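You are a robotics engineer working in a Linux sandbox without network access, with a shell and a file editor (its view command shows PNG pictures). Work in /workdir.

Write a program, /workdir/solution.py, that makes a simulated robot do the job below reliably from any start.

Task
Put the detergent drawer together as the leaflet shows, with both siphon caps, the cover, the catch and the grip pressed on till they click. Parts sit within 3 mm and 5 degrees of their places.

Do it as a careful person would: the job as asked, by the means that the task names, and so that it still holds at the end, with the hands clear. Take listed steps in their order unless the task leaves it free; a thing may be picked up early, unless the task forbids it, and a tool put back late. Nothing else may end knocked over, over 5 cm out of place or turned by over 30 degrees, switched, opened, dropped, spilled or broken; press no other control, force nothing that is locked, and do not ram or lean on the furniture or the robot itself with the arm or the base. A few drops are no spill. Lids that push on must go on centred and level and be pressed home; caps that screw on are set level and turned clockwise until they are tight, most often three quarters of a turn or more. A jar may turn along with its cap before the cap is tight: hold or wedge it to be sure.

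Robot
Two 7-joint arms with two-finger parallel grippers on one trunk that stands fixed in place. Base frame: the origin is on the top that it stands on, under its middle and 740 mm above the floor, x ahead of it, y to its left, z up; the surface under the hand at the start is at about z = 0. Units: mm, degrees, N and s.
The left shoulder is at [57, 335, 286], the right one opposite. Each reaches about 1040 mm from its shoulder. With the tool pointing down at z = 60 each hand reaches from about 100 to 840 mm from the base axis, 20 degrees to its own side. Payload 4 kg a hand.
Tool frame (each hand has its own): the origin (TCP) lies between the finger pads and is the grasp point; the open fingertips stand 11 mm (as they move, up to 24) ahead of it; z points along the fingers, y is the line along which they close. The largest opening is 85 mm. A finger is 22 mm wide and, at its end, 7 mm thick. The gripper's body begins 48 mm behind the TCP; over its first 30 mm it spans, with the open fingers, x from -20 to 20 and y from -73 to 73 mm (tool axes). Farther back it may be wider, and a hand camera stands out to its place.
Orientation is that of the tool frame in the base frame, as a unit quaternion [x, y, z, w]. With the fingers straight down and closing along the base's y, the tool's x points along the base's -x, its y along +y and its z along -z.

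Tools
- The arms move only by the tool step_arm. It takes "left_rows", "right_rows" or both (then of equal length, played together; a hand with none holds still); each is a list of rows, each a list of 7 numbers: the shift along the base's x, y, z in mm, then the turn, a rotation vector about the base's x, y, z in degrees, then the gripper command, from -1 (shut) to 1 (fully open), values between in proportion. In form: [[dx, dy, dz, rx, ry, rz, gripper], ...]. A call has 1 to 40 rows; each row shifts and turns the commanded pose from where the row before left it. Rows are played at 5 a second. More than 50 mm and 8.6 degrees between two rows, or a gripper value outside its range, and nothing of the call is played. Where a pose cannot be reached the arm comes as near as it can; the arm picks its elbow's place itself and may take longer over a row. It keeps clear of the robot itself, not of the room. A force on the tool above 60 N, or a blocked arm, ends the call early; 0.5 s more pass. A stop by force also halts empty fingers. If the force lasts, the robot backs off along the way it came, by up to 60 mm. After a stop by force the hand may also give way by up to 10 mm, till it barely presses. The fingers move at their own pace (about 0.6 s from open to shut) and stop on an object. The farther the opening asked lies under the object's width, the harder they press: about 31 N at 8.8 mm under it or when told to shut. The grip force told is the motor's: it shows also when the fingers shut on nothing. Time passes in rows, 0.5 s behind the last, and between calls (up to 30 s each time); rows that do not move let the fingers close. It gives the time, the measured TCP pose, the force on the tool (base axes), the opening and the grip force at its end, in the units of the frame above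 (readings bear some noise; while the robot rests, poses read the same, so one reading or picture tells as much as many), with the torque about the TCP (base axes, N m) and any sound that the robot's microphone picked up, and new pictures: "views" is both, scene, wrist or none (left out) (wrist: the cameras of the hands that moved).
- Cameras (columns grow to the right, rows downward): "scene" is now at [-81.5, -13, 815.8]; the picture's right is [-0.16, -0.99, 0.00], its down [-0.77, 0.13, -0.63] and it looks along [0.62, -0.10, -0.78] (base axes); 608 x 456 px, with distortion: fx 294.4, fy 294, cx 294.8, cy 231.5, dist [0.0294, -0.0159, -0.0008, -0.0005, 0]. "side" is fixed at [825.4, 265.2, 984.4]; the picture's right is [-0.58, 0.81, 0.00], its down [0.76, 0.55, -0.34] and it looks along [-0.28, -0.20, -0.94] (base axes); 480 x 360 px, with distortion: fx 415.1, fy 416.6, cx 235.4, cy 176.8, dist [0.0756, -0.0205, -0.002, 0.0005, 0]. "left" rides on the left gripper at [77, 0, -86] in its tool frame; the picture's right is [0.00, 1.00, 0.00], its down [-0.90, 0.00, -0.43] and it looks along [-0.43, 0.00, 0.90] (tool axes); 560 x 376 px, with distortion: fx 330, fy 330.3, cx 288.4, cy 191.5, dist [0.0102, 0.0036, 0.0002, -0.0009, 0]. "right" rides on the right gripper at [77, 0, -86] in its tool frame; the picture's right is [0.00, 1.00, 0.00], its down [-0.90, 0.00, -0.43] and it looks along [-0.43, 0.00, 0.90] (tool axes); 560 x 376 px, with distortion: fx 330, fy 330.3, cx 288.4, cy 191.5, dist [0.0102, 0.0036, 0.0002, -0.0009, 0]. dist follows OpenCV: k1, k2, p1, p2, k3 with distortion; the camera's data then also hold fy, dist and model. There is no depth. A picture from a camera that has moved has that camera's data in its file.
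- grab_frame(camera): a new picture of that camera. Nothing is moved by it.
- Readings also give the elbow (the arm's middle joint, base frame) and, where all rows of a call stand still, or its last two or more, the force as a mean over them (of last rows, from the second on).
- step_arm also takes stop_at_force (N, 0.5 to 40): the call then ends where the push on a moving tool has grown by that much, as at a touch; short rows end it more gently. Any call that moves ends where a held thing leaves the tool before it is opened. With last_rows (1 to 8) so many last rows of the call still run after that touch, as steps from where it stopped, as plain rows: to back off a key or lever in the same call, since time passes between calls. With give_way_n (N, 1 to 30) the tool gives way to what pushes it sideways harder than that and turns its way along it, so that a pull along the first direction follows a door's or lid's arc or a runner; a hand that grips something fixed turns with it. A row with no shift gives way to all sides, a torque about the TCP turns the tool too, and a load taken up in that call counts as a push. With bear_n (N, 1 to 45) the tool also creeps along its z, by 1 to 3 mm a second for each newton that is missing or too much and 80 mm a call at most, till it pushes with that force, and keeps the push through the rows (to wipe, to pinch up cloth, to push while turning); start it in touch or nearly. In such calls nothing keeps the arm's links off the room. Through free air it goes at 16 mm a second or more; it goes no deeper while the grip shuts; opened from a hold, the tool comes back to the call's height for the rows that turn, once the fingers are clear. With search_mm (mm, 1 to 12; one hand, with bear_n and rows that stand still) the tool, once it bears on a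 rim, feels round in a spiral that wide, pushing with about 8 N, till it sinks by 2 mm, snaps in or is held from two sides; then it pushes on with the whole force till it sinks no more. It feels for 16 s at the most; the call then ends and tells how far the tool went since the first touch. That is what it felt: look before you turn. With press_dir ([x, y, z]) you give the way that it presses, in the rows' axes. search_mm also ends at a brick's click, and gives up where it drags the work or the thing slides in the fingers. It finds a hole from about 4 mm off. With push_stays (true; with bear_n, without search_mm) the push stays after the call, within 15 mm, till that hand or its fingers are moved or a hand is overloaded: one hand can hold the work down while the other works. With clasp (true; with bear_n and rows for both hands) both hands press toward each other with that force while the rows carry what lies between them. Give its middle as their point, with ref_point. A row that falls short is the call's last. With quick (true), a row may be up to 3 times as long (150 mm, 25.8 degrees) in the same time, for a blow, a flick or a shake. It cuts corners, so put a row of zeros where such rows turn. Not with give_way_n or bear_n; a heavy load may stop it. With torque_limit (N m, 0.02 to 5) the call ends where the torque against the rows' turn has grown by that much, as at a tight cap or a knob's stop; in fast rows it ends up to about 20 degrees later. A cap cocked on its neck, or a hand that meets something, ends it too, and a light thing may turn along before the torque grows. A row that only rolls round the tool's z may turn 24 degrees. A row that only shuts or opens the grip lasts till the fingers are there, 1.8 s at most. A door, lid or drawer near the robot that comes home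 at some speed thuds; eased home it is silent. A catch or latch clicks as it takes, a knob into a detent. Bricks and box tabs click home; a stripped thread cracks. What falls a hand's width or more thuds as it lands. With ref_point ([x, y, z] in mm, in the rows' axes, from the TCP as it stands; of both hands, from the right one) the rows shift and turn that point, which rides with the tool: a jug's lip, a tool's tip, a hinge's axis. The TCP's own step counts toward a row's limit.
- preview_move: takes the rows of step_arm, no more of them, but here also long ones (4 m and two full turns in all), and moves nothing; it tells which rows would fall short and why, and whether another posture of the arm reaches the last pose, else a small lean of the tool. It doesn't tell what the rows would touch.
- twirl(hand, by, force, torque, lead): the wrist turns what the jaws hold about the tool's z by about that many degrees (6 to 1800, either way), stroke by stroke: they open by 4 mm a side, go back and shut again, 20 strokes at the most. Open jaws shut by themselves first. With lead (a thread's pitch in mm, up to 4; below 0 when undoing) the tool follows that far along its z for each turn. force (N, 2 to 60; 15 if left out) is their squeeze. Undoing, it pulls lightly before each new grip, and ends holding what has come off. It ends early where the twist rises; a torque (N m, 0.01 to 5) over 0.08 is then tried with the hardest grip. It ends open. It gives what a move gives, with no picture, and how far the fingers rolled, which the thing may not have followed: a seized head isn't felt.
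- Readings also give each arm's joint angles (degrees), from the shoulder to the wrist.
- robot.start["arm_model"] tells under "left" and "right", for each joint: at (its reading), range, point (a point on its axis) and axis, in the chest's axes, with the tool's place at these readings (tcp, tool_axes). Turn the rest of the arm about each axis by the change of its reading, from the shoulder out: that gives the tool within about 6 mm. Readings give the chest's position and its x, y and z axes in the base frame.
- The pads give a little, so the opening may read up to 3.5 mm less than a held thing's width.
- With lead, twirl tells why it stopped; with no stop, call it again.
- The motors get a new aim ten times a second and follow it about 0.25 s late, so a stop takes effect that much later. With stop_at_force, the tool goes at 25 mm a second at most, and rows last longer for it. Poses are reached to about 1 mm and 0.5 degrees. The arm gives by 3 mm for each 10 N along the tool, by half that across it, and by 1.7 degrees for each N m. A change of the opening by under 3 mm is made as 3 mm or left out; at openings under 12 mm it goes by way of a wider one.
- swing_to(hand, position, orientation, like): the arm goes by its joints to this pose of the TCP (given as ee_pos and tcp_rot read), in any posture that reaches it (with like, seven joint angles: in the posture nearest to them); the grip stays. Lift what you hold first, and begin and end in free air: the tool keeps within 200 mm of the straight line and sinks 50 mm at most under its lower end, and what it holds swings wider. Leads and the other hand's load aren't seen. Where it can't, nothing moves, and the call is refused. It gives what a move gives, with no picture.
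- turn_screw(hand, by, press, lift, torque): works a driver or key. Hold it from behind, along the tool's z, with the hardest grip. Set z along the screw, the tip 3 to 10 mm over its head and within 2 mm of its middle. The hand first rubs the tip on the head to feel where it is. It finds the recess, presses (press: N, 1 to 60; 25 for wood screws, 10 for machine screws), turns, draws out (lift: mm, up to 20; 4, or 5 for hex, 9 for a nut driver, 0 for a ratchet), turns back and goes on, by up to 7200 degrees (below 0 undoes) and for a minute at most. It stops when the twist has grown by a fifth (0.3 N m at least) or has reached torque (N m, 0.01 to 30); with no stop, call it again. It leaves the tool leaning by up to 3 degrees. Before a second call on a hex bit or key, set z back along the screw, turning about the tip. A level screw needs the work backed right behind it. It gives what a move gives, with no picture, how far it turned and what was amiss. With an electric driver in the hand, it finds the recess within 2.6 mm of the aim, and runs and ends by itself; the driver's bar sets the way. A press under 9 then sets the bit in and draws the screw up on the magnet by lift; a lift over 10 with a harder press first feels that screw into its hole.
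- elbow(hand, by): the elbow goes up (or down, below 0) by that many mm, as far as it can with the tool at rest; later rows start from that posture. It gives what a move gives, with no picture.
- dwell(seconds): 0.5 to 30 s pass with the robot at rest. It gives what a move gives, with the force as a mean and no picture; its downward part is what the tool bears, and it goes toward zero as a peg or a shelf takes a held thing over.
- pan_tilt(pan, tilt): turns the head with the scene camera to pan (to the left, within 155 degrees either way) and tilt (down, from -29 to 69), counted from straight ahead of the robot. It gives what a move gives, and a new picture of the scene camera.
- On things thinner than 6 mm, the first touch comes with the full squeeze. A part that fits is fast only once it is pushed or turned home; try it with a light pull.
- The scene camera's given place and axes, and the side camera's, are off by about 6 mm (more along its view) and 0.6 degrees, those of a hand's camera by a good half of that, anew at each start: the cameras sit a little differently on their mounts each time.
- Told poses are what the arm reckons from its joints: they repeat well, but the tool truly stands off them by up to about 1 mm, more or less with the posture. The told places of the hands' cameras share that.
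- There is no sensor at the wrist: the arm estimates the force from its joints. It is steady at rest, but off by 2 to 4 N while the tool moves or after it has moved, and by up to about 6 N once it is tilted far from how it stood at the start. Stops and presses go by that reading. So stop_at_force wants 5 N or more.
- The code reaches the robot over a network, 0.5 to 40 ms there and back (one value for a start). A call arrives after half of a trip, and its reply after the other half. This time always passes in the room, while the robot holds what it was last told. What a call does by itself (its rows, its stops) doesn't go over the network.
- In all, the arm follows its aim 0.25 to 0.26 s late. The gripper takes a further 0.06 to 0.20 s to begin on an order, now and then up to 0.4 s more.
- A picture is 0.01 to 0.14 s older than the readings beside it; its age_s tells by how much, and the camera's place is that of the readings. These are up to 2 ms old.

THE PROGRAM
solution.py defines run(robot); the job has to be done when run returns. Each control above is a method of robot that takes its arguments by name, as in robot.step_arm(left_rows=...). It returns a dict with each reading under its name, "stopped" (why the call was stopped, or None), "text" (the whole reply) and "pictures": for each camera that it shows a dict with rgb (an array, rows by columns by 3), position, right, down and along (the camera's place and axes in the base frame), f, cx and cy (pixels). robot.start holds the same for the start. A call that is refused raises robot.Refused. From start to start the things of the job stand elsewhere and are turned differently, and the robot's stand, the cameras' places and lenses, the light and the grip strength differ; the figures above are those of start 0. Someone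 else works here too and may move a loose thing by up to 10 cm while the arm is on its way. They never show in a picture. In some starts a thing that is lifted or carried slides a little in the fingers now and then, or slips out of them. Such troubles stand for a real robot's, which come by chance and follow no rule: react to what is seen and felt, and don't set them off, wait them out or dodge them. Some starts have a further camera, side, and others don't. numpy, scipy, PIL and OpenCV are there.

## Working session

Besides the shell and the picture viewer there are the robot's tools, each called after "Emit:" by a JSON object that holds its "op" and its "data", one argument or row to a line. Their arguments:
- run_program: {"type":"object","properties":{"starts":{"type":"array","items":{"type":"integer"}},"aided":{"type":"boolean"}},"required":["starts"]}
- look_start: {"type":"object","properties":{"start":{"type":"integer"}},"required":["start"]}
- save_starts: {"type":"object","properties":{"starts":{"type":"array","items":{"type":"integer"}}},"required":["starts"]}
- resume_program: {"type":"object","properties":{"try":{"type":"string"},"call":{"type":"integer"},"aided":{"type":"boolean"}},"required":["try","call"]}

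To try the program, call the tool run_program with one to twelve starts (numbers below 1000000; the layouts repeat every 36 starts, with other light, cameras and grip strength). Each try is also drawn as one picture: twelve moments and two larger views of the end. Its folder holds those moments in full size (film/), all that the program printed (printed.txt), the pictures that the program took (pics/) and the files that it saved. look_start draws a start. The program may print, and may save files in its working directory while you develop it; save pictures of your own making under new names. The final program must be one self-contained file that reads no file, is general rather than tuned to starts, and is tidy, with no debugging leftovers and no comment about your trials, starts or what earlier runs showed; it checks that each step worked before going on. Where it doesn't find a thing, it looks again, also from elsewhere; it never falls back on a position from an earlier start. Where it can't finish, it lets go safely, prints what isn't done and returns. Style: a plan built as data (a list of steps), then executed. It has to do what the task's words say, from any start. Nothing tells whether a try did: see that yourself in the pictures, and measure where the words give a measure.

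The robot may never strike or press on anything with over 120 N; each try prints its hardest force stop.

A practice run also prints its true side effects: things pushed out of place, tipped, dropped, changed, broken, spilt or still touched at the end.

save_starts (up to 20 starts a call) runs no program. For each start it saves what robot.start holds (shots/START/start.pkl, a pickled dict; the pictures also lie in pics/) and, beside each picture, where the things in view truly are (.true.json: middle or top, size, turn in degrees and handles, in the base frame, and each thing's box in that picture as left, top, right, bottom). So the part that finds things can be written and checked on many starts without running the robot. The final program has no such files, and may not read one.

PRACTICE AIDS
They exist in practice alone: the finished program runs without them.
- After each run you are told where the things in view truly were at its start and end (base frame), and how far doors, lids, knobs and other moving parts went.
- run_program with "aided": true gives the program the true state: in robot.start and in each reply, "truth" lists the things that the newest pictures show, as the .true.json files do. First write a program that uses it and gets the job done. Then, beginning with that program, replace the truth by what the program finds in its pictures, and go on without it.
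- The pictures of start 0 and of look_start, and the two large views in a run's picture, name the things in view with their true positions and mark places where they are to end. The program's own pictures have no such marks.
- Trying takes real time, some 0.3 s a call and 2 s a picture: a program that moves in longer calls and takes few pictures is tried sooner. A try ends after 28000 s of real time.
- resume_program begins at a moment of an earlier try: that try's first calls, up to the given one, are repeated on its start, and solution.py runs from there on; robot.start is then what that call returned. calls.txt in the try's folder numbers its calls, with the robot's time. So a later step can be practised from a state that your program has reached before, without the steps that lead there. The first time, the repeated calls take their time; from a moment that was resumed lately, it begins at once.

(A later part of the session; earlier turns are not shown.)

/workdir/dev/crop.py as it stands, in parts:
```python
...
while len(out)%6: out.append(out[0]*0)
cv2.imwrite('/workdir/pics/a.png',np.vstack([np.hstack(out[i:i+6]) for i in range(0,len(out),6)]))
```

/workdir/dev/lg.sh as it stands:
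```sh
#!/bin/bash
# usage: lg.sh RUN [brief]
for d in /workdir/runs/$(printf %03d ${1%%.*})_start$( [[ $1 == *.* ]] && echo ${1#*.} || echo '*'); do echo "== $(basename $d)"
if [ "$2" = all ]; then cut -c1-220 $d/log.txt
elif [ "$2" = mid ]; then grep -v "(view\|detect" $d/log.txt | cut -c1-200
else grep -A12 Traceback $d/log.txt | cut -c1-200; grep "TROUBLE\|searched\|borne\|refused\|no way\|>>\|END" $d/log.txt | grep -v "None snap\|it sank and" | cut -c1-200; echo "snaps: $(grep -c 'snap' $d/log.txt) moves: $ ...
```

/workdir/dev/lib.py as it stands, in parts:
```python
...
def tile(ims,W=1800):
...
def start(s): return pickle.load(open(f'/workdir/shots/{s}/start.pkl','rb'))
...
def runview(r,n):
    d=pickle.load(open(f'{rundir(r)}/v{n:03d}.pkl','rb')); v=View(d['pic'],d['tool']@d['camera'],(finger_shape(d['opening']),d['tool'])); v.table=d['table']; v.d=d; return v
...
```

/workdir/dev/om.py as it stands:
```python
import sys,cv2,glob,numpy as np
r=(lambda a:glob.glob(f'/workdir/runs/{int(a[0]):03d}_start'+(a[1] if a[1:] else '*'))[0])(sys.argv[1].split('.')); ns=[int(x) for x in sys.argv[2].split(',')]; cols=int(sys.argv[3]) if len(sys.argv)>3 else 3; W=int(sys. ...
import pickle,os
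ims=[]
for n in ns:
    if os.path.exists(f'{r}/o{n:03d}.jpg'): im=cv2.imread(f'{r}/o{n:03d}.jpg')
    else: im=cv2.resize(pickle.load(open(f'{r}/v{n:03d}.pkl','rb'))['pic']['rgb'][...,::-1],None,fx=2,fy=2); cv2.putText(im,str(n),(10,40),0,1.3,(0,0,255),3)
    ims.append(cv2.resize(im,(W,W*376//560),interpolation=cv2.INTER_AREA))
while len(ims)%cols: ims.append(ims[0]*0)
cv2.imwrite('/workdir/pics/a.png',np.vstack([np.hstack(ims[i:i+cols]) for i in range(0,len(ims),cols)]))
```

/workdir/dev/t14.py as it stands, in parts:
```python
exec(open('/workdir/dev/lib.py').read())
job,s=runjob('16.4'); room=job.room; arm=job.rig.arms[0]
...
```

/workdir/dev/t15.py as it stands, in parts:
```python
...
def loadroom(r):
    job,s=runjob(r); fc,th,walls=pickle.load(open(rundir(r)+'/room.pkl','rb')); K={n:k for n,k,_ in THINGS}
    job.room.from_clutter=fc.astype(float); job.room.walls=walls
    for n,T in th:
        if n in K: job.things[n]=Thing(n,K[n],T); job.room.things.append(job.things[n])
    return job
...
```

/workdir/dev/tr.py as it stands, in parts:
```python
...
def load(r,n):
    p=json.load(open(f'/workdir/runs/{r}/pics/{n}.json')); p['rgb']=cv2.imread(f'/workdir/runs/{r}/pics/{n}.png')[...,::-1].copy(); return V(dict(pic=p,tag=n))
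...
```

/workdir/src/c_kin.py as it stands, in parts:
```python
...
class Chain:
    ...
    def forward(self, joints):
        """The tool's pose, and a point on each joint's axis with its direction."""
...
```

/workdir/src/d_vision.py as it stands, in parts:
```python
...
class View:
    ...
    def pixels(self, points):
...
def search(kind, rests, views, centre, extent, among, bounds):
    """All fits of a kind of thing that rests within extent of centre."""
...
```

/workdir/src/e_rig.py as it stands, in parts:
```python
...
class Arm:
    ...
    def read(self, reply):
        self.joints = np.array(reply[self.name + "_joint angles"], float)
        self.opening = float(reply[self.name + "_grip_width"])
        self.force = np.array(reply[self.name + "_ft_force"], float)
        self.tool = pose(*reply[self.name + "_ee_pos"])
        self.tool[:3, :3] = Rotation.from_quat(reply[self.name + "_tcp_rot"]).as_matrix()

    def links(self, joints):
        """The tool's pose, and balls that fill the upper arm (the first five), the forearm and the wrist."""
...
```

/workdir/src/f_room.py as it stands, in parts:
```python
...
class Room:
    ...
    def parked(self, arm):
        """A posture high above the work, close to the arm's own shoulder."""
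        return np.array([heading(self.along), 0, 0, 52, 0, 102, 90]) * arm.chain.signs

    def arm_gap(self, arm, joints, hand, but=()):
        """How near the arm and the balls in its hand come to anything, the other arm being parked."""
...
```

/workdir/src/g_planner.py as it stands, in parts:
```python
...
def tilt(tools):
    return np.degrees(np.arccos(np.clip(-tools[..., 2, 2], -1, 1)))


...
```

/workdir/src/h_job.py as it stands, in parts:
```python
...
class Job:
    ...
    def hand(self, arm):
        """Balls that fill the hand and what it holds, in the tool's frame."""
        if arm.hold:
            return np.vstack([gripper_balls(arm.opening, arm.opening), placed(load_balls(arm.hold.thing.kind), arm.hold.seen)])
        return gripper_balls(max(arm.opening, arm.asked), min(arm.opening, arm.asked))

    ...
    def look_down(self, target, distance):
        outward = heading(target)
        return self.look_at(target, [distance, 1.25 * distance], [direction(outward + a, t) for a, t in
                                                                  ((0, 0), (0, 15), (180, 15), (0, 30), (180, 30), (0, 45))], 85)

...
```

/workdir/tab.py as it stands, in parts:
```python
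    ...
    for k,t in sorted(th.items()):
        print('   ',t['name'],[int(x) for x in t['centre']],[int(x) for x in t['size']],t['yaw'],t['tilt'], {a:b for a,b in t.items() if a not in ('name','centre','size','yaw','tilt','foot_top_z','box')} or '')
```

```bash
cd /workdir && for s in 6 7 9; do echo == $s; dev/lg.sh 18.$s mid | sed -n '/MOVE release/,/not home/p' | grep -v "in hand\|off " | cut -c1-170; done; echo; grep -h "pressed\|pushed.*snap" runs/01[78]*/log.txt | awk '{print $4}' | sort | uniq -c
```

```text
== 6
[258 464s] MOVE release catch right 7 8 23.7 True [517.34 224.77  40.13]
[262 474s] sight release catch 0.91 162 [ 1.17  0.49 -1.03] [-0.02 -0.08  0.  ]
[262 474s] hole 0.01
[266 479s] gripped 23.2 23.7 [-0.01 -0.1   0.2 ] [ 0.1 -0.3 -0.8]
[268 480s]    TRUE 49 release catch tool [ 1.21  0.1  -3.25] world [-1.56  0.54  3.05] tilt 0 0 down [0.14 0.01 0.99]
[272 483s]    TRUE 50 release catch tool [ 1.53 -0.47 -3.6 ] world [-2.03  0.08  3.37] tilt 0 0 down [0.13 0.   0.99]
[279 492s]    TRUE 51 release catch tool [ 1.39  1.06 -2.98] world [-2.01 -0.55  2.75] tilt 0 1 down [0.14 0.01 0.99]
[279 492s] measure body 0.79 1837 [ 0.78  0.62 -0.1 ] [-0.12  0.43 -0.24]
[282 497s]    TRUE 52 release catch tool [ 0.52  0.79 -3.46] world [-1.22 -0.16  3.37] tilt 1 0 down [ 0.13 -0.01  0.99]
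[282 497s] measure body 0.87 1821 [ 0.01 -0.   -0.03] [-0.37  0.13 -0.09]
[284 503s] pushed [ 0.9   0.28 -0.8 ] [-2.2 -2.2  3.4] 3
[290 510s] measure body 0.94 1899 [-0.19 -0.82  0.47] [ 0.15  0.08 -0.01]
[293 518s] touched [0.25 0.58 2.32] [-0.9 -0.8 -0.4] 3
[294 520s] pressed 18 [1.35 2.78 0.82] [-5.4 -6.3 18.3] 3
[295 522s] pressed 27 [1.85 3.88 0.82] [-5.5 -7.4 26.2] 3
[296 524s] pressed 36 [2.95 5.08 0.62] [-9.  -7.5 36.2] 3
[297 526s] pressed 45 [3.05 5.18 0.52] [-10.5 -10.9  44.7] 3
[298 528s] TROUBLE the release catch is not home
== 7
[260 503s] MOVE release catch right 8 7 23.7 True [545.23 176.32  39.81]
[267 522s] sight release catch 0.92 155 [-0.22  1.2   0.27] [-0.05  0.11  0.  ]
[267 522s] hole 0.0
[271 527s] gripped 23.2 23.7 [-0.28 -0.72 -0.13] [-0.2 -0.1  1.4]
[273 528s]    TRUE 49 release catch tool [-0.36  0.84  0.04] world [-0.55 -0.73 -0.09] tilt 0 0 down [-0.13 -0.01  0.99]
[277 532s]    TRUE 50 release catch tool [-0.39  0.84 -0.37] world [-0.64 -0.7   0.31] tilt 1 0 down [-0.14  0.    0.99]
[282 538s]    TRUE 51 release catch tool [-0.45  0.96  0.42] world [-0.03 -1.04 -0.48] tilt 1 0 down [-0.13  0.    0.99]
[282 538s] measure body 0.91 2490 [ 0.77 -0.72  0.59] [-0.27 -0.04  0.  ]
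[285 542s]    TRUE 52 release catch tool [-0.16  1.27  0.4 ] world [ 0.37 -1.22 -0.42] tilt 1 1 down [-0.15  0.    0.99]
[285 542s] measure body 0.9 2446 [-0.01  0.   -0.33] [-0.1   0.06  0.01]
[287 550s] pushed [-0.23 -0.23 -0.97] [-0.7  0.2  4.8] 3
[293 556s] measure body 0.92 2327 [-0.08  0.19  0.33] [-0.   -0.08  0.  ]
[296 563s] touched [0.48 0.27 2.7 ] [0.5 0.2 1.5] 3
[297 565s] pressed 18 [1.58 1.97 1.1 ] [-2.3 -3.8 18.5] 3
[298 567s] pressed 27 [2.18 2.47 1.1 ] [-4.7 -6.3 27.3] 3
[299 569s] pressed 36 [3.38 3.97 0.9 ] [-6.5 -8.1 36.1] 3
[300 572s] pressed 45 [5.18 5.57 0.7 ] [-8.2 -8.4 44.5] 3
[301 573s] TROUBLE the release catch is not home
== 9
[263 491s] MOVE release catch left 15 15 23.7 True [171.68 496.95  39.91]
[268 507s] sight release catch 0.85 160 [-1.62  0.11 -1.76] [-0.06  0.03  0.  ]
[268 507s] hole 0.0
[272 512s] gripped 23.7 23.7 [-0.12 -0.37 -0.  ] [-0.1 -0.7  0. ]
[274 513s]    TRUE 49 release catch tool [ 0.94  0.06 -2.87] world [ 1.58 -0.49  2.53] tilt 0 0 down [ 0.26 -0.    0.97]
[278 517s]    TRUE 50 release catch tool [ 1.01  0.45 -2.99] world [ 1.58 -0.89  2.63] tilt 0 0 down [ 0.26 -0.    0.97]
[283 522s]    TRUE 51 release catch tool [ 0.49 -0.32 -2.54] world [0.28 1.14 2.33] tilt 0 0 down [ 0.26 -0.    0.97]
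[283 522s] measure body 0.93 2050 [-0.03 -0.08 -0.28] [ 0.16 -0.18 -0.14]
[286 528s]    TRUE 52 release catch tool [ 1.24 -0.05 -2.54] world [0.88 1.63 2.13] tilt 0 0 down [ 0.26 -0.    0.97]
[286 528s] measure body 0.89 2322 [-0.04 -0.04 -0.07] [ 0.11 -0.1  -0.06]
[288 533s] pushed [-0.66 -0.3   9.29] [ 0.8 -0.7  0.8] 3
[289 536s]   >> step_arm stopped in row 8 (left hand): it sank and bears again, or is held from two sides; the commanded pose is now the measured one None
[289 536s] searched [ 0.14  0.3  -0.51] [0.3 0.7 2.8] 3
[295 542s] measure body 0.87 1960 [0.8  1.12 0.03] [ 0.02 -0.   -0.29]
[298 549s] touched [0.61 0.73 3.03] [0.1 1.6 3.2] 3
[299 551s] pressed 18 [1.41 1.23 2.63] [-0.2  0.9 19.7] 3
[300 553s] pressed 27 [1.51 1.23 2.43] [-0.5  0.4 25.9] 3
[301 555s] pressed 36 [1.51 1.13 2.33] [-0.9 -0.3 34.5] 3
[302 558s] pressed 45 [1.61 1.13 2.13] [-1.4 -1.2 43.4] 3
[303 559s] TROUBLE the release catch is not home

     60 18
     34 27
      4 36
      3 45
```

```bash
cd /workdir && cat > dev/slides.py <<'EOF'
import glob,re,sys,numpy as np
for d in sorted(glob.glob(f'/workdir/runs/{int(sys.argv[1]):03d}_start*'),key=lambda d:int(d.split('start')[1])):
    cur=[];out=[]
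    for l in open(d+'/log.txt'):
        if 'MOVE' in l: cur=[l.strip()[:70]]; out.append(cur)
        elif 'TRUE' in l or 'left the tool' in l or 'in hand' in l: cur.append(l.strip())
    n=0
    for cur in out:
        v=[np.array(re.search(r'tool \[(.*?)\]',l).group(1).split(),float) for l in cur if 'TRUE' in l]
        e=[np.array(re.search(r'\[([^\]]*)\] \[',l.split('in hand')[1]).group(1).split(),float) for l in cur if 'in hand' in l]
        if v and (np.ptp(v,axis=0).max()>2.2 or any('left the' in l for l in cur) or (e and np.abs(e).max()>3)):
            print(d[-9:],cur[0]); 
            for l in cur[1:]: print('     ',re.sub(r'world \[.*?\] ','',l)[:130])
    print(d[-9:],len(out),'moves')
EOF
python dev/slides.py 18
```

```text
18_start6 8 moves
18_start7 8 moves
18_start8 9 moves
18_start9 8 moves
8_start10 11 moves
8_start11 13 moves
8_start12 [160 299s] MOVE second siphon cap left 8 8 18 False [442.09 -11.54   8
      [170 313s]    TRUE 35 siphon cap tool [-0.95  0.97  0.27] tilt 89 90 down [ 0.13 -0.01  0.99]
      [174 316s]    TRUE 36 siphon cap tool [-1.23  0.17  0.89] tilt 89 90 down [ 0.14 -0.    0.99]
      [176 327s]   >> swing_to stopped (left hand): the held thing left the tool; the commanded pose is now the measured one None
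8_start12 11 moves
8_start13 [289 566s] MOVE front panel left 0 0 14 True [556.57  94.28  -0.24]
      [299 582s]    TRUE 57 drawer front panel tool [ 0.91 -0.21 -1.53] tilt 1 0 down [-0. -0.  1.]
      [303 586s]    TRUE 58 drawer front panel tool [ 0.25 -0.37 -1.46] tilt 0 0 down [0. 0. 1.]
      [308 596s]    TRUE 59 drawer front panel tool [ 0.21 -0.27  2.25] tilt 0 0 down [ 0.01 -0.    1.  ]
      [308 596s] in hand 0.85 848 13.6 [0.06 0.02 4.1 ] [ 0.01 -0.83 -0.07]
      [311 601s]    TRUE 60 drawer front panel tool [-0.19  0.01  1.66] tilt 1 1 down [-0.01 -0.    1.  ]
      [311 601s] in hand 0.86 846 13.6 [0.   0.03 4.47] [ 0.   -0.74 -0.04]
8_start13 9 moves
8_start14 0 moves
8_start15 [105 214s] MOVE first siphon cap left 52 38 18 True [245.17 117.23   3
      [116 242s]    TRUE 26 siphon cap tool [ 0.63 -0.08  0.25] tilt 89 90 down [-0.8   0.    0.61]
      [118 244s]   >> step_arm stopped in row 3 (left hand): the held thing left the tool; the commanded pose is now the measured one No
8_start15 [383 654s] MOVE grip right 0 0 20 True [465.85 151.34  70.3 ]
      [396 684s]    TRUE 74 drawer grip tool [-0.25 -0.39 -0.98] tilt 0 0 down [-0.  0.  1.]
      [400 687s]    TRUE 75 drawer grip tool [-0.39 -0.65 -1.38] tilt 0 0 down [-0. -0.  1.]
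      [406 694s]    TRUE 76 drawer grip tool [-0.35 -0.43  1.02] tilt 0 0 down [0. 0. 1.]
      [406 694s] in hand 0.74 390 20.0 [-0.5  -0.01 -0.16] [-0.01 -0.01  0.07]
      [409 699s]    TRUE 77 drawer grip tool [-1.15  0.17  0.72] tilt 1 1 down [-0.   -0.01  1.  ]
      [409 699s] in hand 0.82 390 20.0 [-0.5  -0.04  1.13] [-0.01  0.47 -0.06]
8_start15 13 moves
8_start16 14 moves
8_start17 [177 353s] MOVE first siphon cap left 15 15 18 True [176.14 508.66   4
      [187 365s]    TRUE 40 siphon cap tool [ 1.66 -0.2  -2.03] tilt 0 0 down [0.26 0.   0.97]
      [191 369s]    TRUE 41 siphon cap tool [ 2.03  0.92 -1.1 ] tilt 0 0 down [0.26 0.   0.97]
      [194 374s]   >> swing_to stopped (left hand): the held thing left the tool; the commanded pose is now the measured one None
8_start17 6 moves
```

```bash
cd /workdir && for d in runs/017_start[1235] runs/018_start*; do echo -n "$(basename $d): "; grep "MOVE\|pressed\|snap" $d/log.txt | awk '/MOVE/{n=$5; if($4=="first"||$4=="second")n="cap"; if(n=="left"||n=="right")n=$4; next} /pressed/{last=$4; h=$0; next} /snap/{pend=1} {printf "%s:%s ", n, (last?last:"-"); last=0}'; echo; done;  for s in 6 7 9; do dev/lg.sh 18.$s all | sed -n '/MOVE release/,/not home/p' | grep -A1 "measure" | tail -1; done; grep -h -B3 -A3 "release" /dev/null; for d in runs/017_start[1235] runs/018_start*; do echo $d; sed -n '/MOVE release/,/MOVE front/p' $d/log.txt | grep "pushed\|searched\|touched\|pressed" | cut -c1-90; done
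```

```text
017_start1: cap:18 cap:27 cover:- catch:18 grip:27 
017_start2: cap:18 cap:27 cover:18 catch:18 grip:27 
017_start3: cap:18 cap:18 cover:27 catch:18 grip:18 
017_start5: cap:18 cap:18 cover:18 catch:18 grip:27 
018_start10: cap:- cap:18 cover:18 catch:18 grip:27 
018_start11: cap:18 cap:27 cover:18 catch:27 grip:18 
018_start12: cap:18 cap:27 cover:18 catch:27 grip:18 
018_start13: cap:18 cap:27 cover:18 catch:27 grip:18 
018_start14: 
018_start15: cap:- cap:18 cover:27 catch:18 grip:18 
018_start16: cap:18 cap:18 cover:27 catch:18 grip:18 
018_start17: 
018_start6: cap:18 cap:18 cover:27 
018_start7: cap:18 cap:27 cover:18 
018_start8: cap:- cap:18 cover:27 catch:18 grip:27 
018_start9: cap:18 cap:18 cover:27 
[290 510s]   (view 53 )
[293 556s]   (view 53 )
[295 542s]   (view 53 )
runs/017_start1
[280 542s] pushed [0.08 0.04 9.61] [-2.1  0.2 -0.1] 3
[281 545s] searched [ 0.08 -0.06  0.21] [-3.5 -0.3  1.7] 3
[290 558s] touched [0.35 0.43 1.04] [-2.8 -1.   1.1] 3
[291 561s] pressed 18 [0.55 0.53 0.64] [-4.2 -3.1 18.6] 3
[292 563s] pressed 27 [ 0.65  0.63 -0.56] [-6.8 -5.4 28.5] 4
runs/017_start2
[242 469s] pushed [0.06 0.31 0.04] [-2.3 -0.4  7.5] 3
[251 483s] touched [-0.17  0.04  0.77] [ 1.1 -0.3  3.2] 3
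[252 485s] pressed 18 [0.83 1.24 0.47] [-2.7 -3.7 18.9] 3
[253 487s] pressed 27 [ 1.63  2.14 -0.43] [-4.3 -4.7 27.2] 4
runs/017_start3
[230 444s] pushed [ 0.23 -0.33 -0.84] [1.1 2.  1.7] 3
[239 458s] touched [-0.37  0.25  1.16] [0.6 1.9 2.2] 3
[240 460s] pressed 18 [ 0.03 -0.15 -0.24] [-2.7  2.  19.8] 4
runs/017_start5
[313 598s] pushed [ 0.73 -0.06 -0.28] [-3.5  2.3  5.3] 3
[322 614s] touched [ 0.99 -0.05  1.46] [-1.7  0.9  3.2] 3
[323 616s] pressed 18 [ 1.49 -0.25  0.96] [-5.5  2.4 17.6] 3
[324 618s] pressed 27 [ 1.59 -0.05  0.06] [-9.   3.8 26.8] 4
runs/018_start10
[290 519s] pushed [-0.14 -0.47 -0.3 ] [ 1.3 -1.2  3.3] 3
[299 532s] touched [ 0.1  -0.33  1.11] [ 1.6 -0.9  0.7] 3
[300 534s] pressed 18 [ 0.3  -0.33  0.71] [-2.6 -0.8 17. ] 3
[301 536s] pressed 27 [ 0.2  -0.33 -0.09] [-5.1  1.  25.5] 4
runs/018_start11
[321 564s] pushed [0.39 0.22 9.17] [-0.3 -0.7  1.6] 3
[322 582s] searched [-0.01 -0.48 -0.23] [ 1.1 -0.7 10.1] 3
[331 596s] touched [ 0.32 -0.33  1.46] [-1.2  1.8  0.3] 3
[332 599s] pressed 18 [ 0.72 -0.13  0.36] [-4.   4.2 18.6] 4
runs/018_start12
[305 534s] pushed [-0.13  0.11  9.89] [-0.5 -0.2  0.6] 3
[306 551s] searched [2.97 0.91 0.49] [-1.1  5.1  6.4] 3
[315 566s] touched [ 0.88 -0.24  0.92] [ 0.8 -0.1  0.8] 3
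[316 568s] pressed 18 [ 0.88 -0.54 -0.18] [-5.3  1.3 17.9] 4
runs/018_start13
[277 529s] pushed [-0.13  0.05  8.66] [ 0.9 -1.7 -1.7] 3
[278 547s] searched [ 0.47 -0.15 -0.94] [1.5 0.8 7. ] 3
[287 562s] touched [ 0.37 -0.08  1.42] [ 0.3 -2.   1.9] 3
[288 564s] pressed 18 [ 0.47  0.02 -0.08] [-4.  -0.1 18. ] 4
runs/018_start14
runs/018_start15
[341 578s] pushed [-0.22 -0.52 -0.66] [-0.4 -1.1  1.1] 3
[350 592s] touched [ 0.3  -0.53  1.22] [ 0.2 -0.7  0.1] 3
[351 594s] pressed 18 [ 0.3  -1.03 -0.08] [-2.5  1.5 17.8] 4
runs/018_start16
[606 1108s] pushed [0.22 0.56 7.68] [ 0.8 -0.6 -0.9] 3
[607 1125s] searched [ 0.22  0.36 -1.42] [-3.4 -0.1  8.6] 3
[616 1140s] touched [0.42 0.53 4.91] [ 0.6 -1.9  0.5] 3
[617 1142s] pressed 18 [0.22 2.63 3.51] [ 0.2 -6.9 17.3] 4
runs/018_start17
runs/018_start6
[284 503s] pushed [ 0.9   0.28 -0.8 ] [-2.2 -2.2  3.4] 3
[293 518s] touched [0.25 0.58 2.32] [-0.9 -0.8 -0.4] 3
[294 520s] pressed 18 [1.35 2.78 0.82] [-5.4 -6.3 18.3] 3
[295 522s] pressed 27 [1.85 3.88 0.82] [-5.5 -7.4 26.2] 3
[296 524s] pressed 36 [2.95 5.08 0.62] [-9.  -7.5 36.2] 3
[297 526s] pressed 45 [3.05 5.18 0.52] [-10.5 -10.9  44.7] 3
runs/018_start7
[287 550s] pushed [-0.23 -0.23 -0.97] [-0.7  0.2  4.8] 3
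[296 563s] touched [0.48 0.27 2.7 ] [0.5 0.2 1.5] 3
[297 565s] pressed 18 [1.58 1.97 1.1 ] [-2.3 -3.8 18.5] 3
[298 567s] pressed 27 [2.18 2.47 1.1 ] [-4.7 -6.3 27.3] 3
[299 569s] pressed 36 [3.38 3.97 0.9 ] [-6.5 -8.1 36.1] 3
[300 572s] pressed 45 [5.18 5.57 0.7 ] [-8.2 -8.4 44.5] 3
runs/018_start8
[274 488s] pushed [ 0.01 -0.05 -0.49] [1.  1.  1.6] 3
[283 501s] touched [-0.25 -0.12  1.14] [0.5 0.  1.9] 3
[284 503s] pressed 18 [ 0.35 -0.42  0.64] [-4.2  2.1 19.1] 3
[285 506s] pressed 27 [ 0.15 -0.52 -0.16] [-6.8  3.3 27.6] 4
runs/018_start9
[288 533s] pushed [-0.66 -0.3   9.29] [ 0.8 -0.7  0.8] 3
[289 536s] searched [ 0.14  0.3  -0.51] [0.3 0.7 2.8] 3
[298 549s] touched [0.61 0.73 3.03] [0.1 1.6 3.2] 3
[299 551s] pressed 18 [1.41 1.23 2.63] [-0.2  0.9 19.7] 3
[300 553s] pressed 27 [1.51 1.23 2.43] [-0.5  0.4 25.9] 3
[301 555s] pressed 36 [1.51 1.13 2.33] [-0.9 -0.3 34.5] 3
[302 558s] pressed 45 [1.61 1.13 2.13] [-1.4 -1.2 43.4] 3
```

```bash
cd /workdir && python - <<'EOF'
exec(open('/workdir/dev/lib.py').read())
ims=[]
for r,ns in (('18.6',(48,53,54,55)),('18.7',(48,53,54,55)),('18.9',(48,53,54,55)),('18.8',(47,52,53))):
    for n in ns:
        v=runview(r,n); t=[t for t in v.d['truth'] if t['name']=='release catch']
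        if not t: continue
        t=t[0]; print(r,n,t['centre'],t['tilt'],t['foot_top_z'],t['size'],round(tilt(v.d['tool'])))
        u=v.pixels(np.array([t['centre']]))[0].astype(int); im=cv2.copyMakeBorder(v.lens['rgb'][...,::-1],60,60,60,60,0)[u[1]+10:u[1]+110,u[0]+10:u[0]+110]
        im=cv2.resize(im,None,fx=4,fy=4,interpolation=cv2.INTER_CUBIC); cv2.putText(im,f'{r}:{n}',(5,20),0,.7,(0,255,255),2); ims.append(im)
cv2.imwrite('pics/a.png',tile(ims,1600))
EOF
```

```text
18.6 48 [278.0, -5.0, 10.0] 0 [0.0, 20.0] [24.0, 24.0, 20.0] 7
18.6 53 [518.0, 225.0, 51.0] 0 [41.0, 61.0] [24.0, 24.0, 20.0] 10
18.6 54 [519.0, 225.0, 51.0] 0 [41.0, 61.0] [24.0, 24.0, 20.0] 9
18.6 55 [519.0, 225.0, 51.0] 0 [41.0, 61.0] [24.0, 24.0, 20.0] 25
18.7 48 [731.0, -128.0, 10.0] 0 [0.0, 20.0] [24.0, 24.0, 20.0] 7
18.7 53 [547.0, 175.0, 51.0] 0 [41.0, 61.0] [24.0, 24.0, 20.0] 10
18.7 54 [548.0, 174.0, 51.0] 0 [41.0, 61.0] [24.0, 24.0, 20.0] 9
18.7 55 [548.0, 174.0, 51.0] 0 [41.0, 61.0] [24.0, 24.0, 20.0] 25
18.9 48 [446.0, 620.0, 10.0] 0 [0.0, 20.0] [24.0, 24.0, 20.0] 15
18.9 53 [172.0, 499.0, 51.0] 0 [41.0, 61.0] [24.0, 24.0, 20.0] 10
18.9 54 [172.0, 498.0, 51.0] 0 [41.0, 61.0] [24.0, 24.0, 20.0] 10
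18.9 55 [172.0, 498.0, 51.0] 0 [41.0, 61.0] [24.0, 24.0, 20.0] 25
18.8 47 [604.0, -45.0, 10.0] 0 [0.0, 20.0] [24.0, 24.0, 20.0] 0
18.8 52 [604.0, -45.0, 84.0] 0 [74.0, 93.0] [24.0, 24.0, 20.0] 0
18.8 53 [446.0, 111.0, 104.0] 0 [94.0, 114.0] [24.0, 24.0, 20.0] 0
```

View /workdir/pics/a.png

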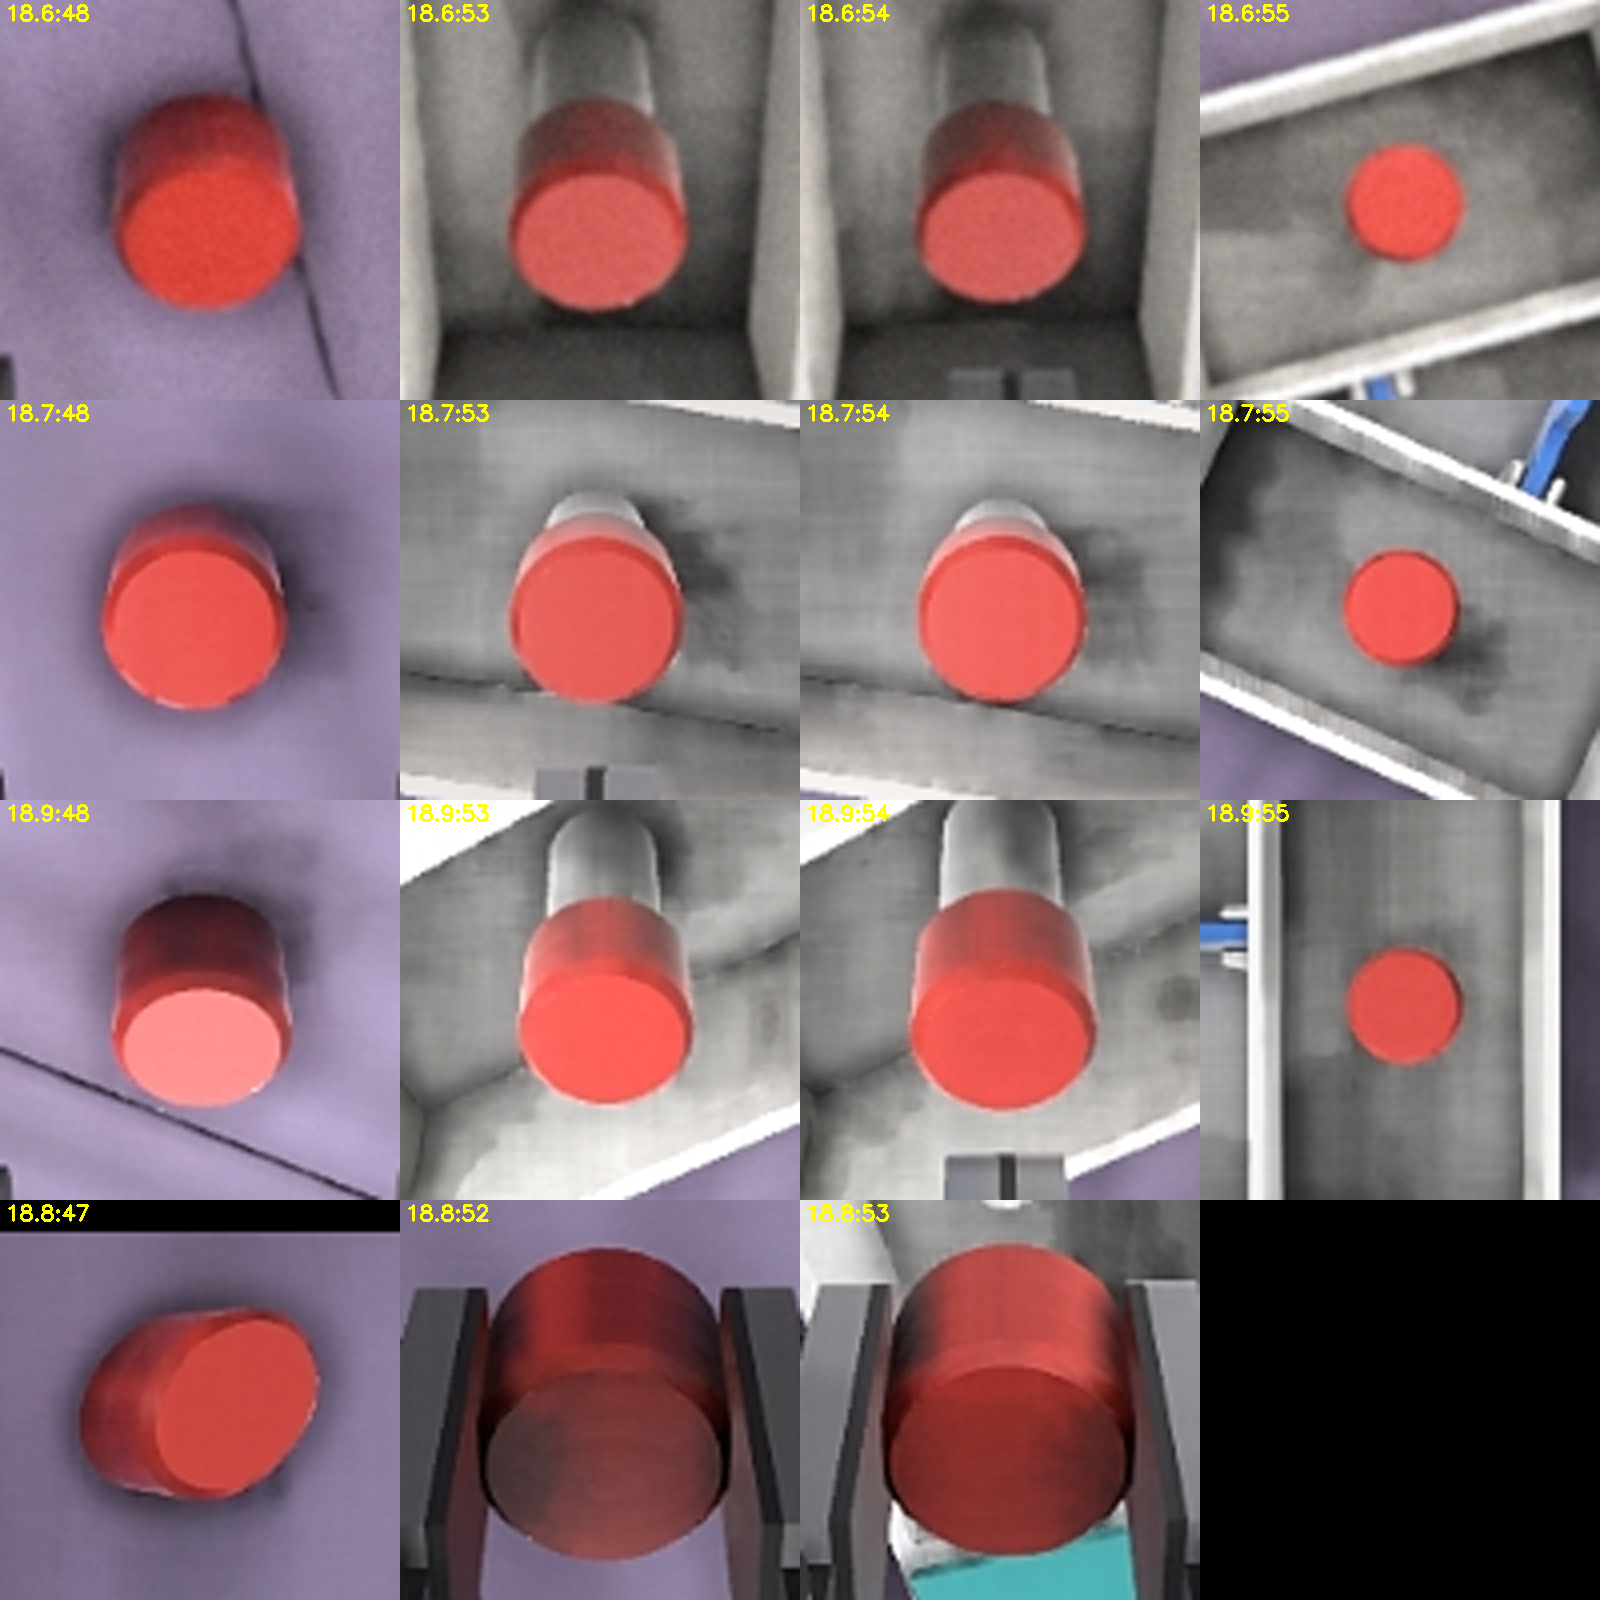

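```bash
cd /workdir && dev/lg.sh 18.7 all | sed -n '/not home/,$p' | head -30; sed -n 300,322p runs/018_start7/calls.txt | tr '\n' ';'; python - <<'EOF'
exec(open('/workdir/dev/t15.py').read().split("if __name__")[0])
job=loadroom('18.7'); room=job.room; print(room.along,room.walls,room.edges, job.things['leaflet'].pose)
arm=job.rig.arms[1]
for n in (54,55,56,57,58,59):
    v=runview('18.7',n); print(n,v.d['arm'],v.d['tool'][:3,3])
q=np.array([156.6,-22,35.9,113.7,33.9,98.9,-123.6]); print(arm.links(q)[1][:,:3].round(), arm.links(q)[0][:3,3])
EOF
```

```text
[301 573s] TROUBLE the release catch is not home
[304 576s] detect release catch []
[304 576s]   (view 54 )
[308 581s] detect release catch []
[308 581s]   (view 55 )
[317 599s] no way [ 156.6  -22.    35.9  113.7   33.9   98.9 -123.6] [ 46.56  10.75   0.    88.38  25.53  76.01 -81.8 ]
[318 606s]   >> swing_to stopped (right hand): the arm was blocked (forearm on something outside); the commanded pose is now the measured one None
[318 606s] TROUBLE the right arm did not get there
[320 607s] detect release catch []
[320 607s]   (view 58 )
[321 609s]   >> swing_to stopped (right hand): the arm was blocked; the commanded pose is now the measured one None
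[321 609s] TROUBLE the right arm did not get there
[323 610s] detect release catch []
[323 610s]   (view 59 )
[324 612s]   >> swing_to stopped (right hand): the arm was blocked (forearm on something outside); the commanded pose is now the measured one None
[324 612s] TROUBLE the right arm did not get there
[326 613s] detect release catch []
[326 613s]   (view 60 )
[327 615s]   >> swing_to stopped (right hand): the arm was blocked (forearm on something outside); the commanded pose is now the measured one None
[327 615s] TROUBLE the right arm did not get there
[329 616s] detect release catch []
[329 616s]   (view 61 )
[330 619s]   >> swing_to stopped (right hand): the arm was blocked; the commanded pose is now the measured one None
[330 619s] TROUBLE the right arm did not get there
[332 620s] detect release catch []
[332 620s]   (view 62 )
[340 636s] detect release catch []
[340 636s]   (view 63 )
[358 658s] detect release catch []
[358 658s]   (view 64 65 66 67 68 69 )
300 571.5 s step_arm;301 573.2 s step_arm;302 575.5 s step_arm;303 576.5 s dwell;304 576.5 s grab_frame;305 578.7 s swing_to;306 580.2 s step_arm;307 581.2 s dwell;308 581.2 s grab_frame;309 584.0 s swing_to;310 585.0 s dwell;311 585.0 s grab_frame;312 590.2 s swing_to;313 594.5 s swing_to;314 596.6 s swing_to;315 598.2 s swing_to;316 599.2 s dwell;317 599.2 s grab_frame;318 606.2 s swing_to;319 607.2 s dwell;320 607.2 s grab_frame;321 609.1 s swing_to;322 610.1 s dwell;[1. 0. 0.] [(array([ 0., -1., -0.]), np.float64(473.0))] [(array([-0.,  1.,  0.]), np.float64(391.0)), (array([ 0., -1., -0.]), np.float64(493.0))] [[  -0.99   -0.14   -0.01  519.26]
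 [   0.14   -0.99    0.   -332.79]
 [  -0.01    0.      1.      0.56]
 [   0.      0.      0.      1.  ]]
54 right [529.9 167.4 145.1]
55 right [517.1 160.  219.7]
56 right [173.7 121.4 369.6]
57 right [ 157.  -129.7  369.2]
58 right [174.4 -74.5 459.8]
59 right [171.9 -73.  460.6]
[[  90. -337.  364.]
 [ 119. -349.  443.]
 [ 147. -361.  521.]
 [ 176. -373.  599.]
 [ 204. -385.  677.]
 [ 168. -334.  672.]
 [ 132. -283.  666.]
 [  96. -232.  660.]
 [  60. -181.  655.]
 [  24. -129.  649.]
 [  47. -129.  600.]
 [  71. -130.  550.]] [ 157.   -129.73  369.57]
```

View /workdir/runs/018_start7/film.png

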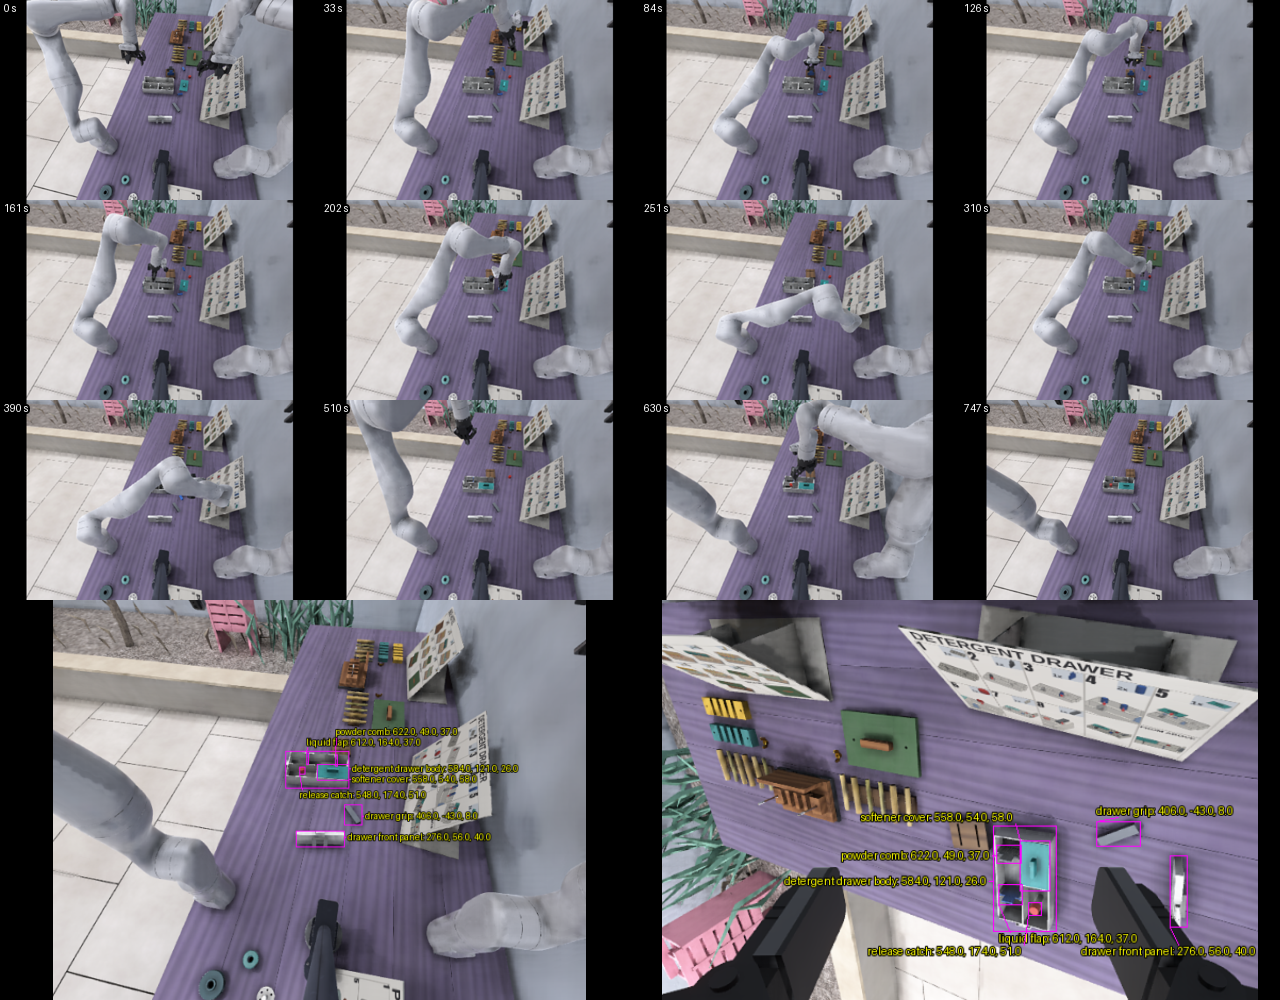

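```bash
cd /workdir && cat > dev/t16.py <<'EOF'
exec(open('/workdir/dev/t15.py').read().split("if __name__")[0])
job=loadroom('18.7'); room=job.room
arm=job.arm=job.rig.arms[1]; l=job.rig.arms[0]; l.joints=room.parked(l)
arm.joints=np.array([156.6,-22,35.9,113.7,33.9,98.9,-123.6]); arm.tool=arm.chain.forward(arm.joints)[0]; arm.opening=arm.asked=85
def swing(a,q,start=None):
    print('swing',a.name,q)
    for j in np.linspace(a.joints,q,6):
        T,L=a.links(j); print('   ',T[:3,3].round(),'elbow',L[4,:3].round(),'wrist',L[9,:3].round(),round(room.arm_gap(a,j,job.hand(a))))
    a.joints=q
job.rig.swing=swing; job.view=lambda a:None; job.rig.set_fingers=lambda *a:None
job.look_down(470*room.along-130*room.across,480)
for n in (58,59,60,61,62): print(runview('18.7',n).d['tool'][:3].round(2))
EOF
python dev/t16.py; python - <<'EOF'
import pickle
s=pickle.load(open('/workdir/shots/7/start.pkl','rb')); print(s['head pan, tilt'], s['pictures']['scene']['position'])
EOF
```

```text
no way [ 156.6  -22.    35.9  113.7   33.9   98.9 -123.6] [ 46.56  10.75   0.    88.38  25.53  76.01 -81.8 ]
swing right [ 155.24  -38.66   35.9    91.13   33.9    98.9  -123.6 ]
    [ 157. -130.  370.] elbow [ 204. -385.  677.] wrist [  24. -129.  649.] 13
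    [ 156. -112.  389.] elbow [ 224. -395.  668.] wrist [  49. -134.  679.] -4
    [158. -97. 411.] elbow [ 244. -405.  657.] wrist [  79. -142.  707.] 16
    [164. -85. 435.] elbow [ 263. -414.  645.] wrist [ 112. -153.  732.] 7
    [175. -75. 461.] elbow [ 281. -424.  631.] wrist [ 148. -167.  755.] -3
    [190. -68. 487.] elbow [ 299. -433.  617.] wrist [ 187. -184.  773.] -12
swing right [ 130.41  -16.92   32.12   89.1    32.9    98.25 -121.82]
    [190. -68. 487.] elbow [ 299. -433.  617.] wrist [ 187. -184.  773.] -12
    [194. -71. 491.] elbow [ 266. -441.  636.] wrist [ 165. -180.  779.] -20
    [199. -73. 494.] elbow [ 234. -443.  652.] wrist [ 144. -171.  782.] -22
    [204. -73. 495.] elbow [ 202. -439.  667.] wrist [ 125. -157.  782.] -18
    [210. -73. 493.] elbow [ 171. -431.  679.] wrist [ 110. -139.  779.] -10
    [217. -72. 490.] elbow [ 142. -417.  689.] wrist [  99. -117.  773.] 4
swing right [  93.57   -3.81   20.78   81.45   29.9    96.32 -116.49]
    [217. -72. 490.] elbow [ 142. -417.  689.] wrist [  99. -117.  773.] 4
    [231. -73. 496.] elbow [ 120. -411.  694.] wrist [ 103. -108.  775.] 10
    [246. -75. 500.] elbow [ 101. -402.  699.] wrist [109. -97. 777.] 19
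    [262. -77. 502.] elbow [  86. -389.  702.] wrist [120. -85. 776.] 32
    [280. -79. 502.] elbow [  74. -373.  704.] wrist [134. -73. 775.] 40
    [300. -82. 500.] elbow [  67. -356.  706.] wrist [153. -60. 772.] 40
swing right [  61.31    4.87    7.56   70.53   26.4    94.05 -110.26]
    [300. -82. 500.] elbow [  67. -356.  706.] wrist [153. -60. 772.] 40
    [317. -82. 505.] elbow [  65. -344.  706.] wrist [170. -55. 776.] 40
    [335. -82. 508.] elbow [  65. -332.  707.] wrist [188. -52. 779.] 40
    [355. -85. 510.] elbow [  68. -320.  706.] wrist [209. -49. 781.] 40
    [376. -89. 512.] elbow [  74. -310.  706.] wrist [231. -49. 783.] 40
    [398. -95. 513.] elbow [  82. -301.  705.] wrist [256. -51. 784.] 40
swing right [  46.28    9.35    0.     63.58   24.41   92.76 -106.7 ]
    [398. -95. 513.] elbow [  82. -301.  705.] wrist [256. -51. 784.] 40
    [408. -95. 514.] elbow [  87. -296.  704.] wrist [267. -52. 786.] 40
    [419. -96. 516.] elbow [  92. -293.  704.] wrist [278. -54. 788.] 40
    [430. -97. 517.] elbow [  98. -289.  703.] wrist [290. -56. 790.] 40
    [442. -99. 519.] elbow [ 104. -287.  702.] wrist [302. -59. 792.] 40
    [ 454. -102.  520.] elbow [ 111. -285.  701.] wrist [314. -63. 793.] 40
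swing right [  46.28   22.55    0.     72.03   24.41   92.76 -106.7 ]
    [ 454. -102.  520.] elbow [ 111. -285.  701.] wrist [314. -63. 793.] 40
    [457. -98. 489.] elbow [ 124. -271.  697.] wrist [331. -45. 767.] 40
    [458. -97. 458.] elbow [ 137. -257.  693.] wrist [347. -28. 739.] 40
    [458. -97. 428.] elbow [ 150. -244.  688.] wrist [362. -13. 710.] 40
    [456. -99. 399.] elbow [ 163. -230.  681.] wrist [375.   1. 680.] 40
    [ 454. -102.  370.] elbow [ 175. -217.  674.] wrist [387.  14. 649.] 40
[[  0.98  -0.18   0.07 174.4 ]
 [ -0.2   -0.94   0.29 -74.5 ]
 [  0.02  -0.3   -0.96 459.8 ]]
[[  0.98  -0.17   0.08 171.9 ]
 [ -0.19  -0.94   0.29 -73.  ]
 [  0.03  -0.3   -0.95 460.6 ]]
[[  0.98  -0.18   0.12 173.2 ]
 [ -0.21  -0.94   0.28 -73.1 ]
 [  0.06  -0.3   -0.95 462.7 ]]
[[  0.97  -0.18   0.15 172.4 ]
 [ -0.21  -0.94   0.27 -71.8 ]
 [  0.09  -0.3   -0.95 463.6 ]]
[[  0.97  -0.17   0.16 170.1 ]
 [ -0.21  -0.94   0.27 -69.4 ]
 [  0.1   -0.3   -0.95 465.  ]]
[10.6, 56.6] [-87.7  13.6 808.4]
```

```bash
cd /workdir && dev/lg.sh 18.14 all | cut -c1-150; grep -c "detect leaflet \[\]" runs/01[78]*/log.txt | tr '\n' ' '; grep -h "detect leaflet \[(" runs/01[78]*/log.txt | cut -c1-90; python dev/om.py 18.14 2,3,4,5,6,7,9,10,11,15,16,17 4
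```

```text
== 018_start14
[21 41s] detect leaflet []
[21 41s] detect body [(0.85, 1596, array([493., 163.,  25.])), (0.7, 942, array([494., 171.,  25.]))]
[21 41s] detect stand [(0.79, 461, array([728.,  42.,   8.]))]
[21 41s] detect liquid flap [(0.88, 202, array([704.,  34.,  38.]))]
[21 41s] detect powder comb [(0.83, 183, array([753.,  48.,  38.]))]
[21 41s] detect softener cover [(0.93, 683, array([ 626., -139.,   12.]))]
[21 41s] detect front panel [(0.89, 733, array([251., 104.,  38.])), (0.7, 488, array([257.,  97.,  38.]))]
[21 41s] detect release catch [(0.94, 91, array([ 405., -162.,   10.])), (0.94, 91, array([ 405., -162.,   10.]))]
[21 41s] detect first siphon cap [(0.9, 128, array([792., -52.,   9.])), (0.9, 127, array([792., -52.,   9.])), (0.92, 119, array([792., -52.,   9.]))
[21 41s] detect second siphon cap [(0.86, 116, array([539., -22.,   9.])), (0.86, 115, array([539., -22.,   9.])), (0.86, 115, array([539., -22.,   9.
[21 41s] detect grip [(0.92, 545, array([ 465., -107.,    7.])), (0.79, 383, array([ 458., -107.,    8.])), (0.78, 377, array([ 472., -107.,    8.]))]
[39 93s] detect leaflet []
[60 127s] detect leaflet []
[62 140s] END cpu 53.5 pics 20
runs/017_start0/log.txt:0 runs/017_start1/log.txt:0 runs/017_start2/log.txt:0 runs/017_start3/log.txt:0 runs/017_start4/log.txt:0 runs/017_start5/log.txt:1 runs/018_start10/log.txt:0 runs/018_start11/log.txt:0 runs/018_start12/log.txt:0 runs/018_start13/log.txt:1 runs/018_start14/log.txt:3 runs/018_start15/log.txt:0 runs/018_start16/log.txt:0 runs/018_start17/log.txt:1 runs/018_start6/log.txt:0 runs/018_start7/log.txt:0 runs/018_start8/log.txt:1 runs/018_start9/log.txt:0 [21 43s] detect leaflet [(0.96, 817, array([ 454., -339.,  133.]))]
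[21 54s] detect leaflet [(0.93, 899, array([539., 146., 131.]))]
[21 42s] detect leaflet [(0.97, 872, array([ 427., -341.,  133.])), (0.61, 368, array([ 42
[25 57s] detect leaflet [(0.81, 571, array([687., 142., 133.])), (1.0, 472, array([684., 1
[21 42s] detect leaflet [(1.0, 491, array([ 555., -327.,  133.]))]
[39 91s] detect leaflet [(0.92, 1378, array([ 532., -309.,  134.]))]
[21 41s] detect leaflet [(0.68, 428, array([ 474., -290.,  133.]))]
[21 42s] detect leaflet [(0.88, 803, array([ 438., -292.,  132.]))]
[21 40s] detect leaflet [(1.0, 557, array([ 630., -324.,  133.]))]
[39 93s] detect leaflet [(0.94, 1022, array([ 538., -316.,  134.]))]
[21 41s] detect leaflet [(0.97, 845, array([ 442., -323.,  133.]))]
[25 57s] detect leaflet [(0.87, 643, array([579.,  21., 132.])), (0.65, 359, array([578., 
[44 117s] detect leaflet [(0.98, 1028, array([558.,  84., 132.]))]
[21 40s] detect leaflet [(0.6, 413, array([ 411., -272.,  133.]))]
[21 42s] detect leaflet [(0.89, 667, array([ 521., -335.,  133.]))]
[39 93s] detect leaflet [(0.97, 1368, array([ 518., -295.,  134.]))]
[21 53s] detect leaflet [(0.76, 821, array([523., 163., 132.]))]
```

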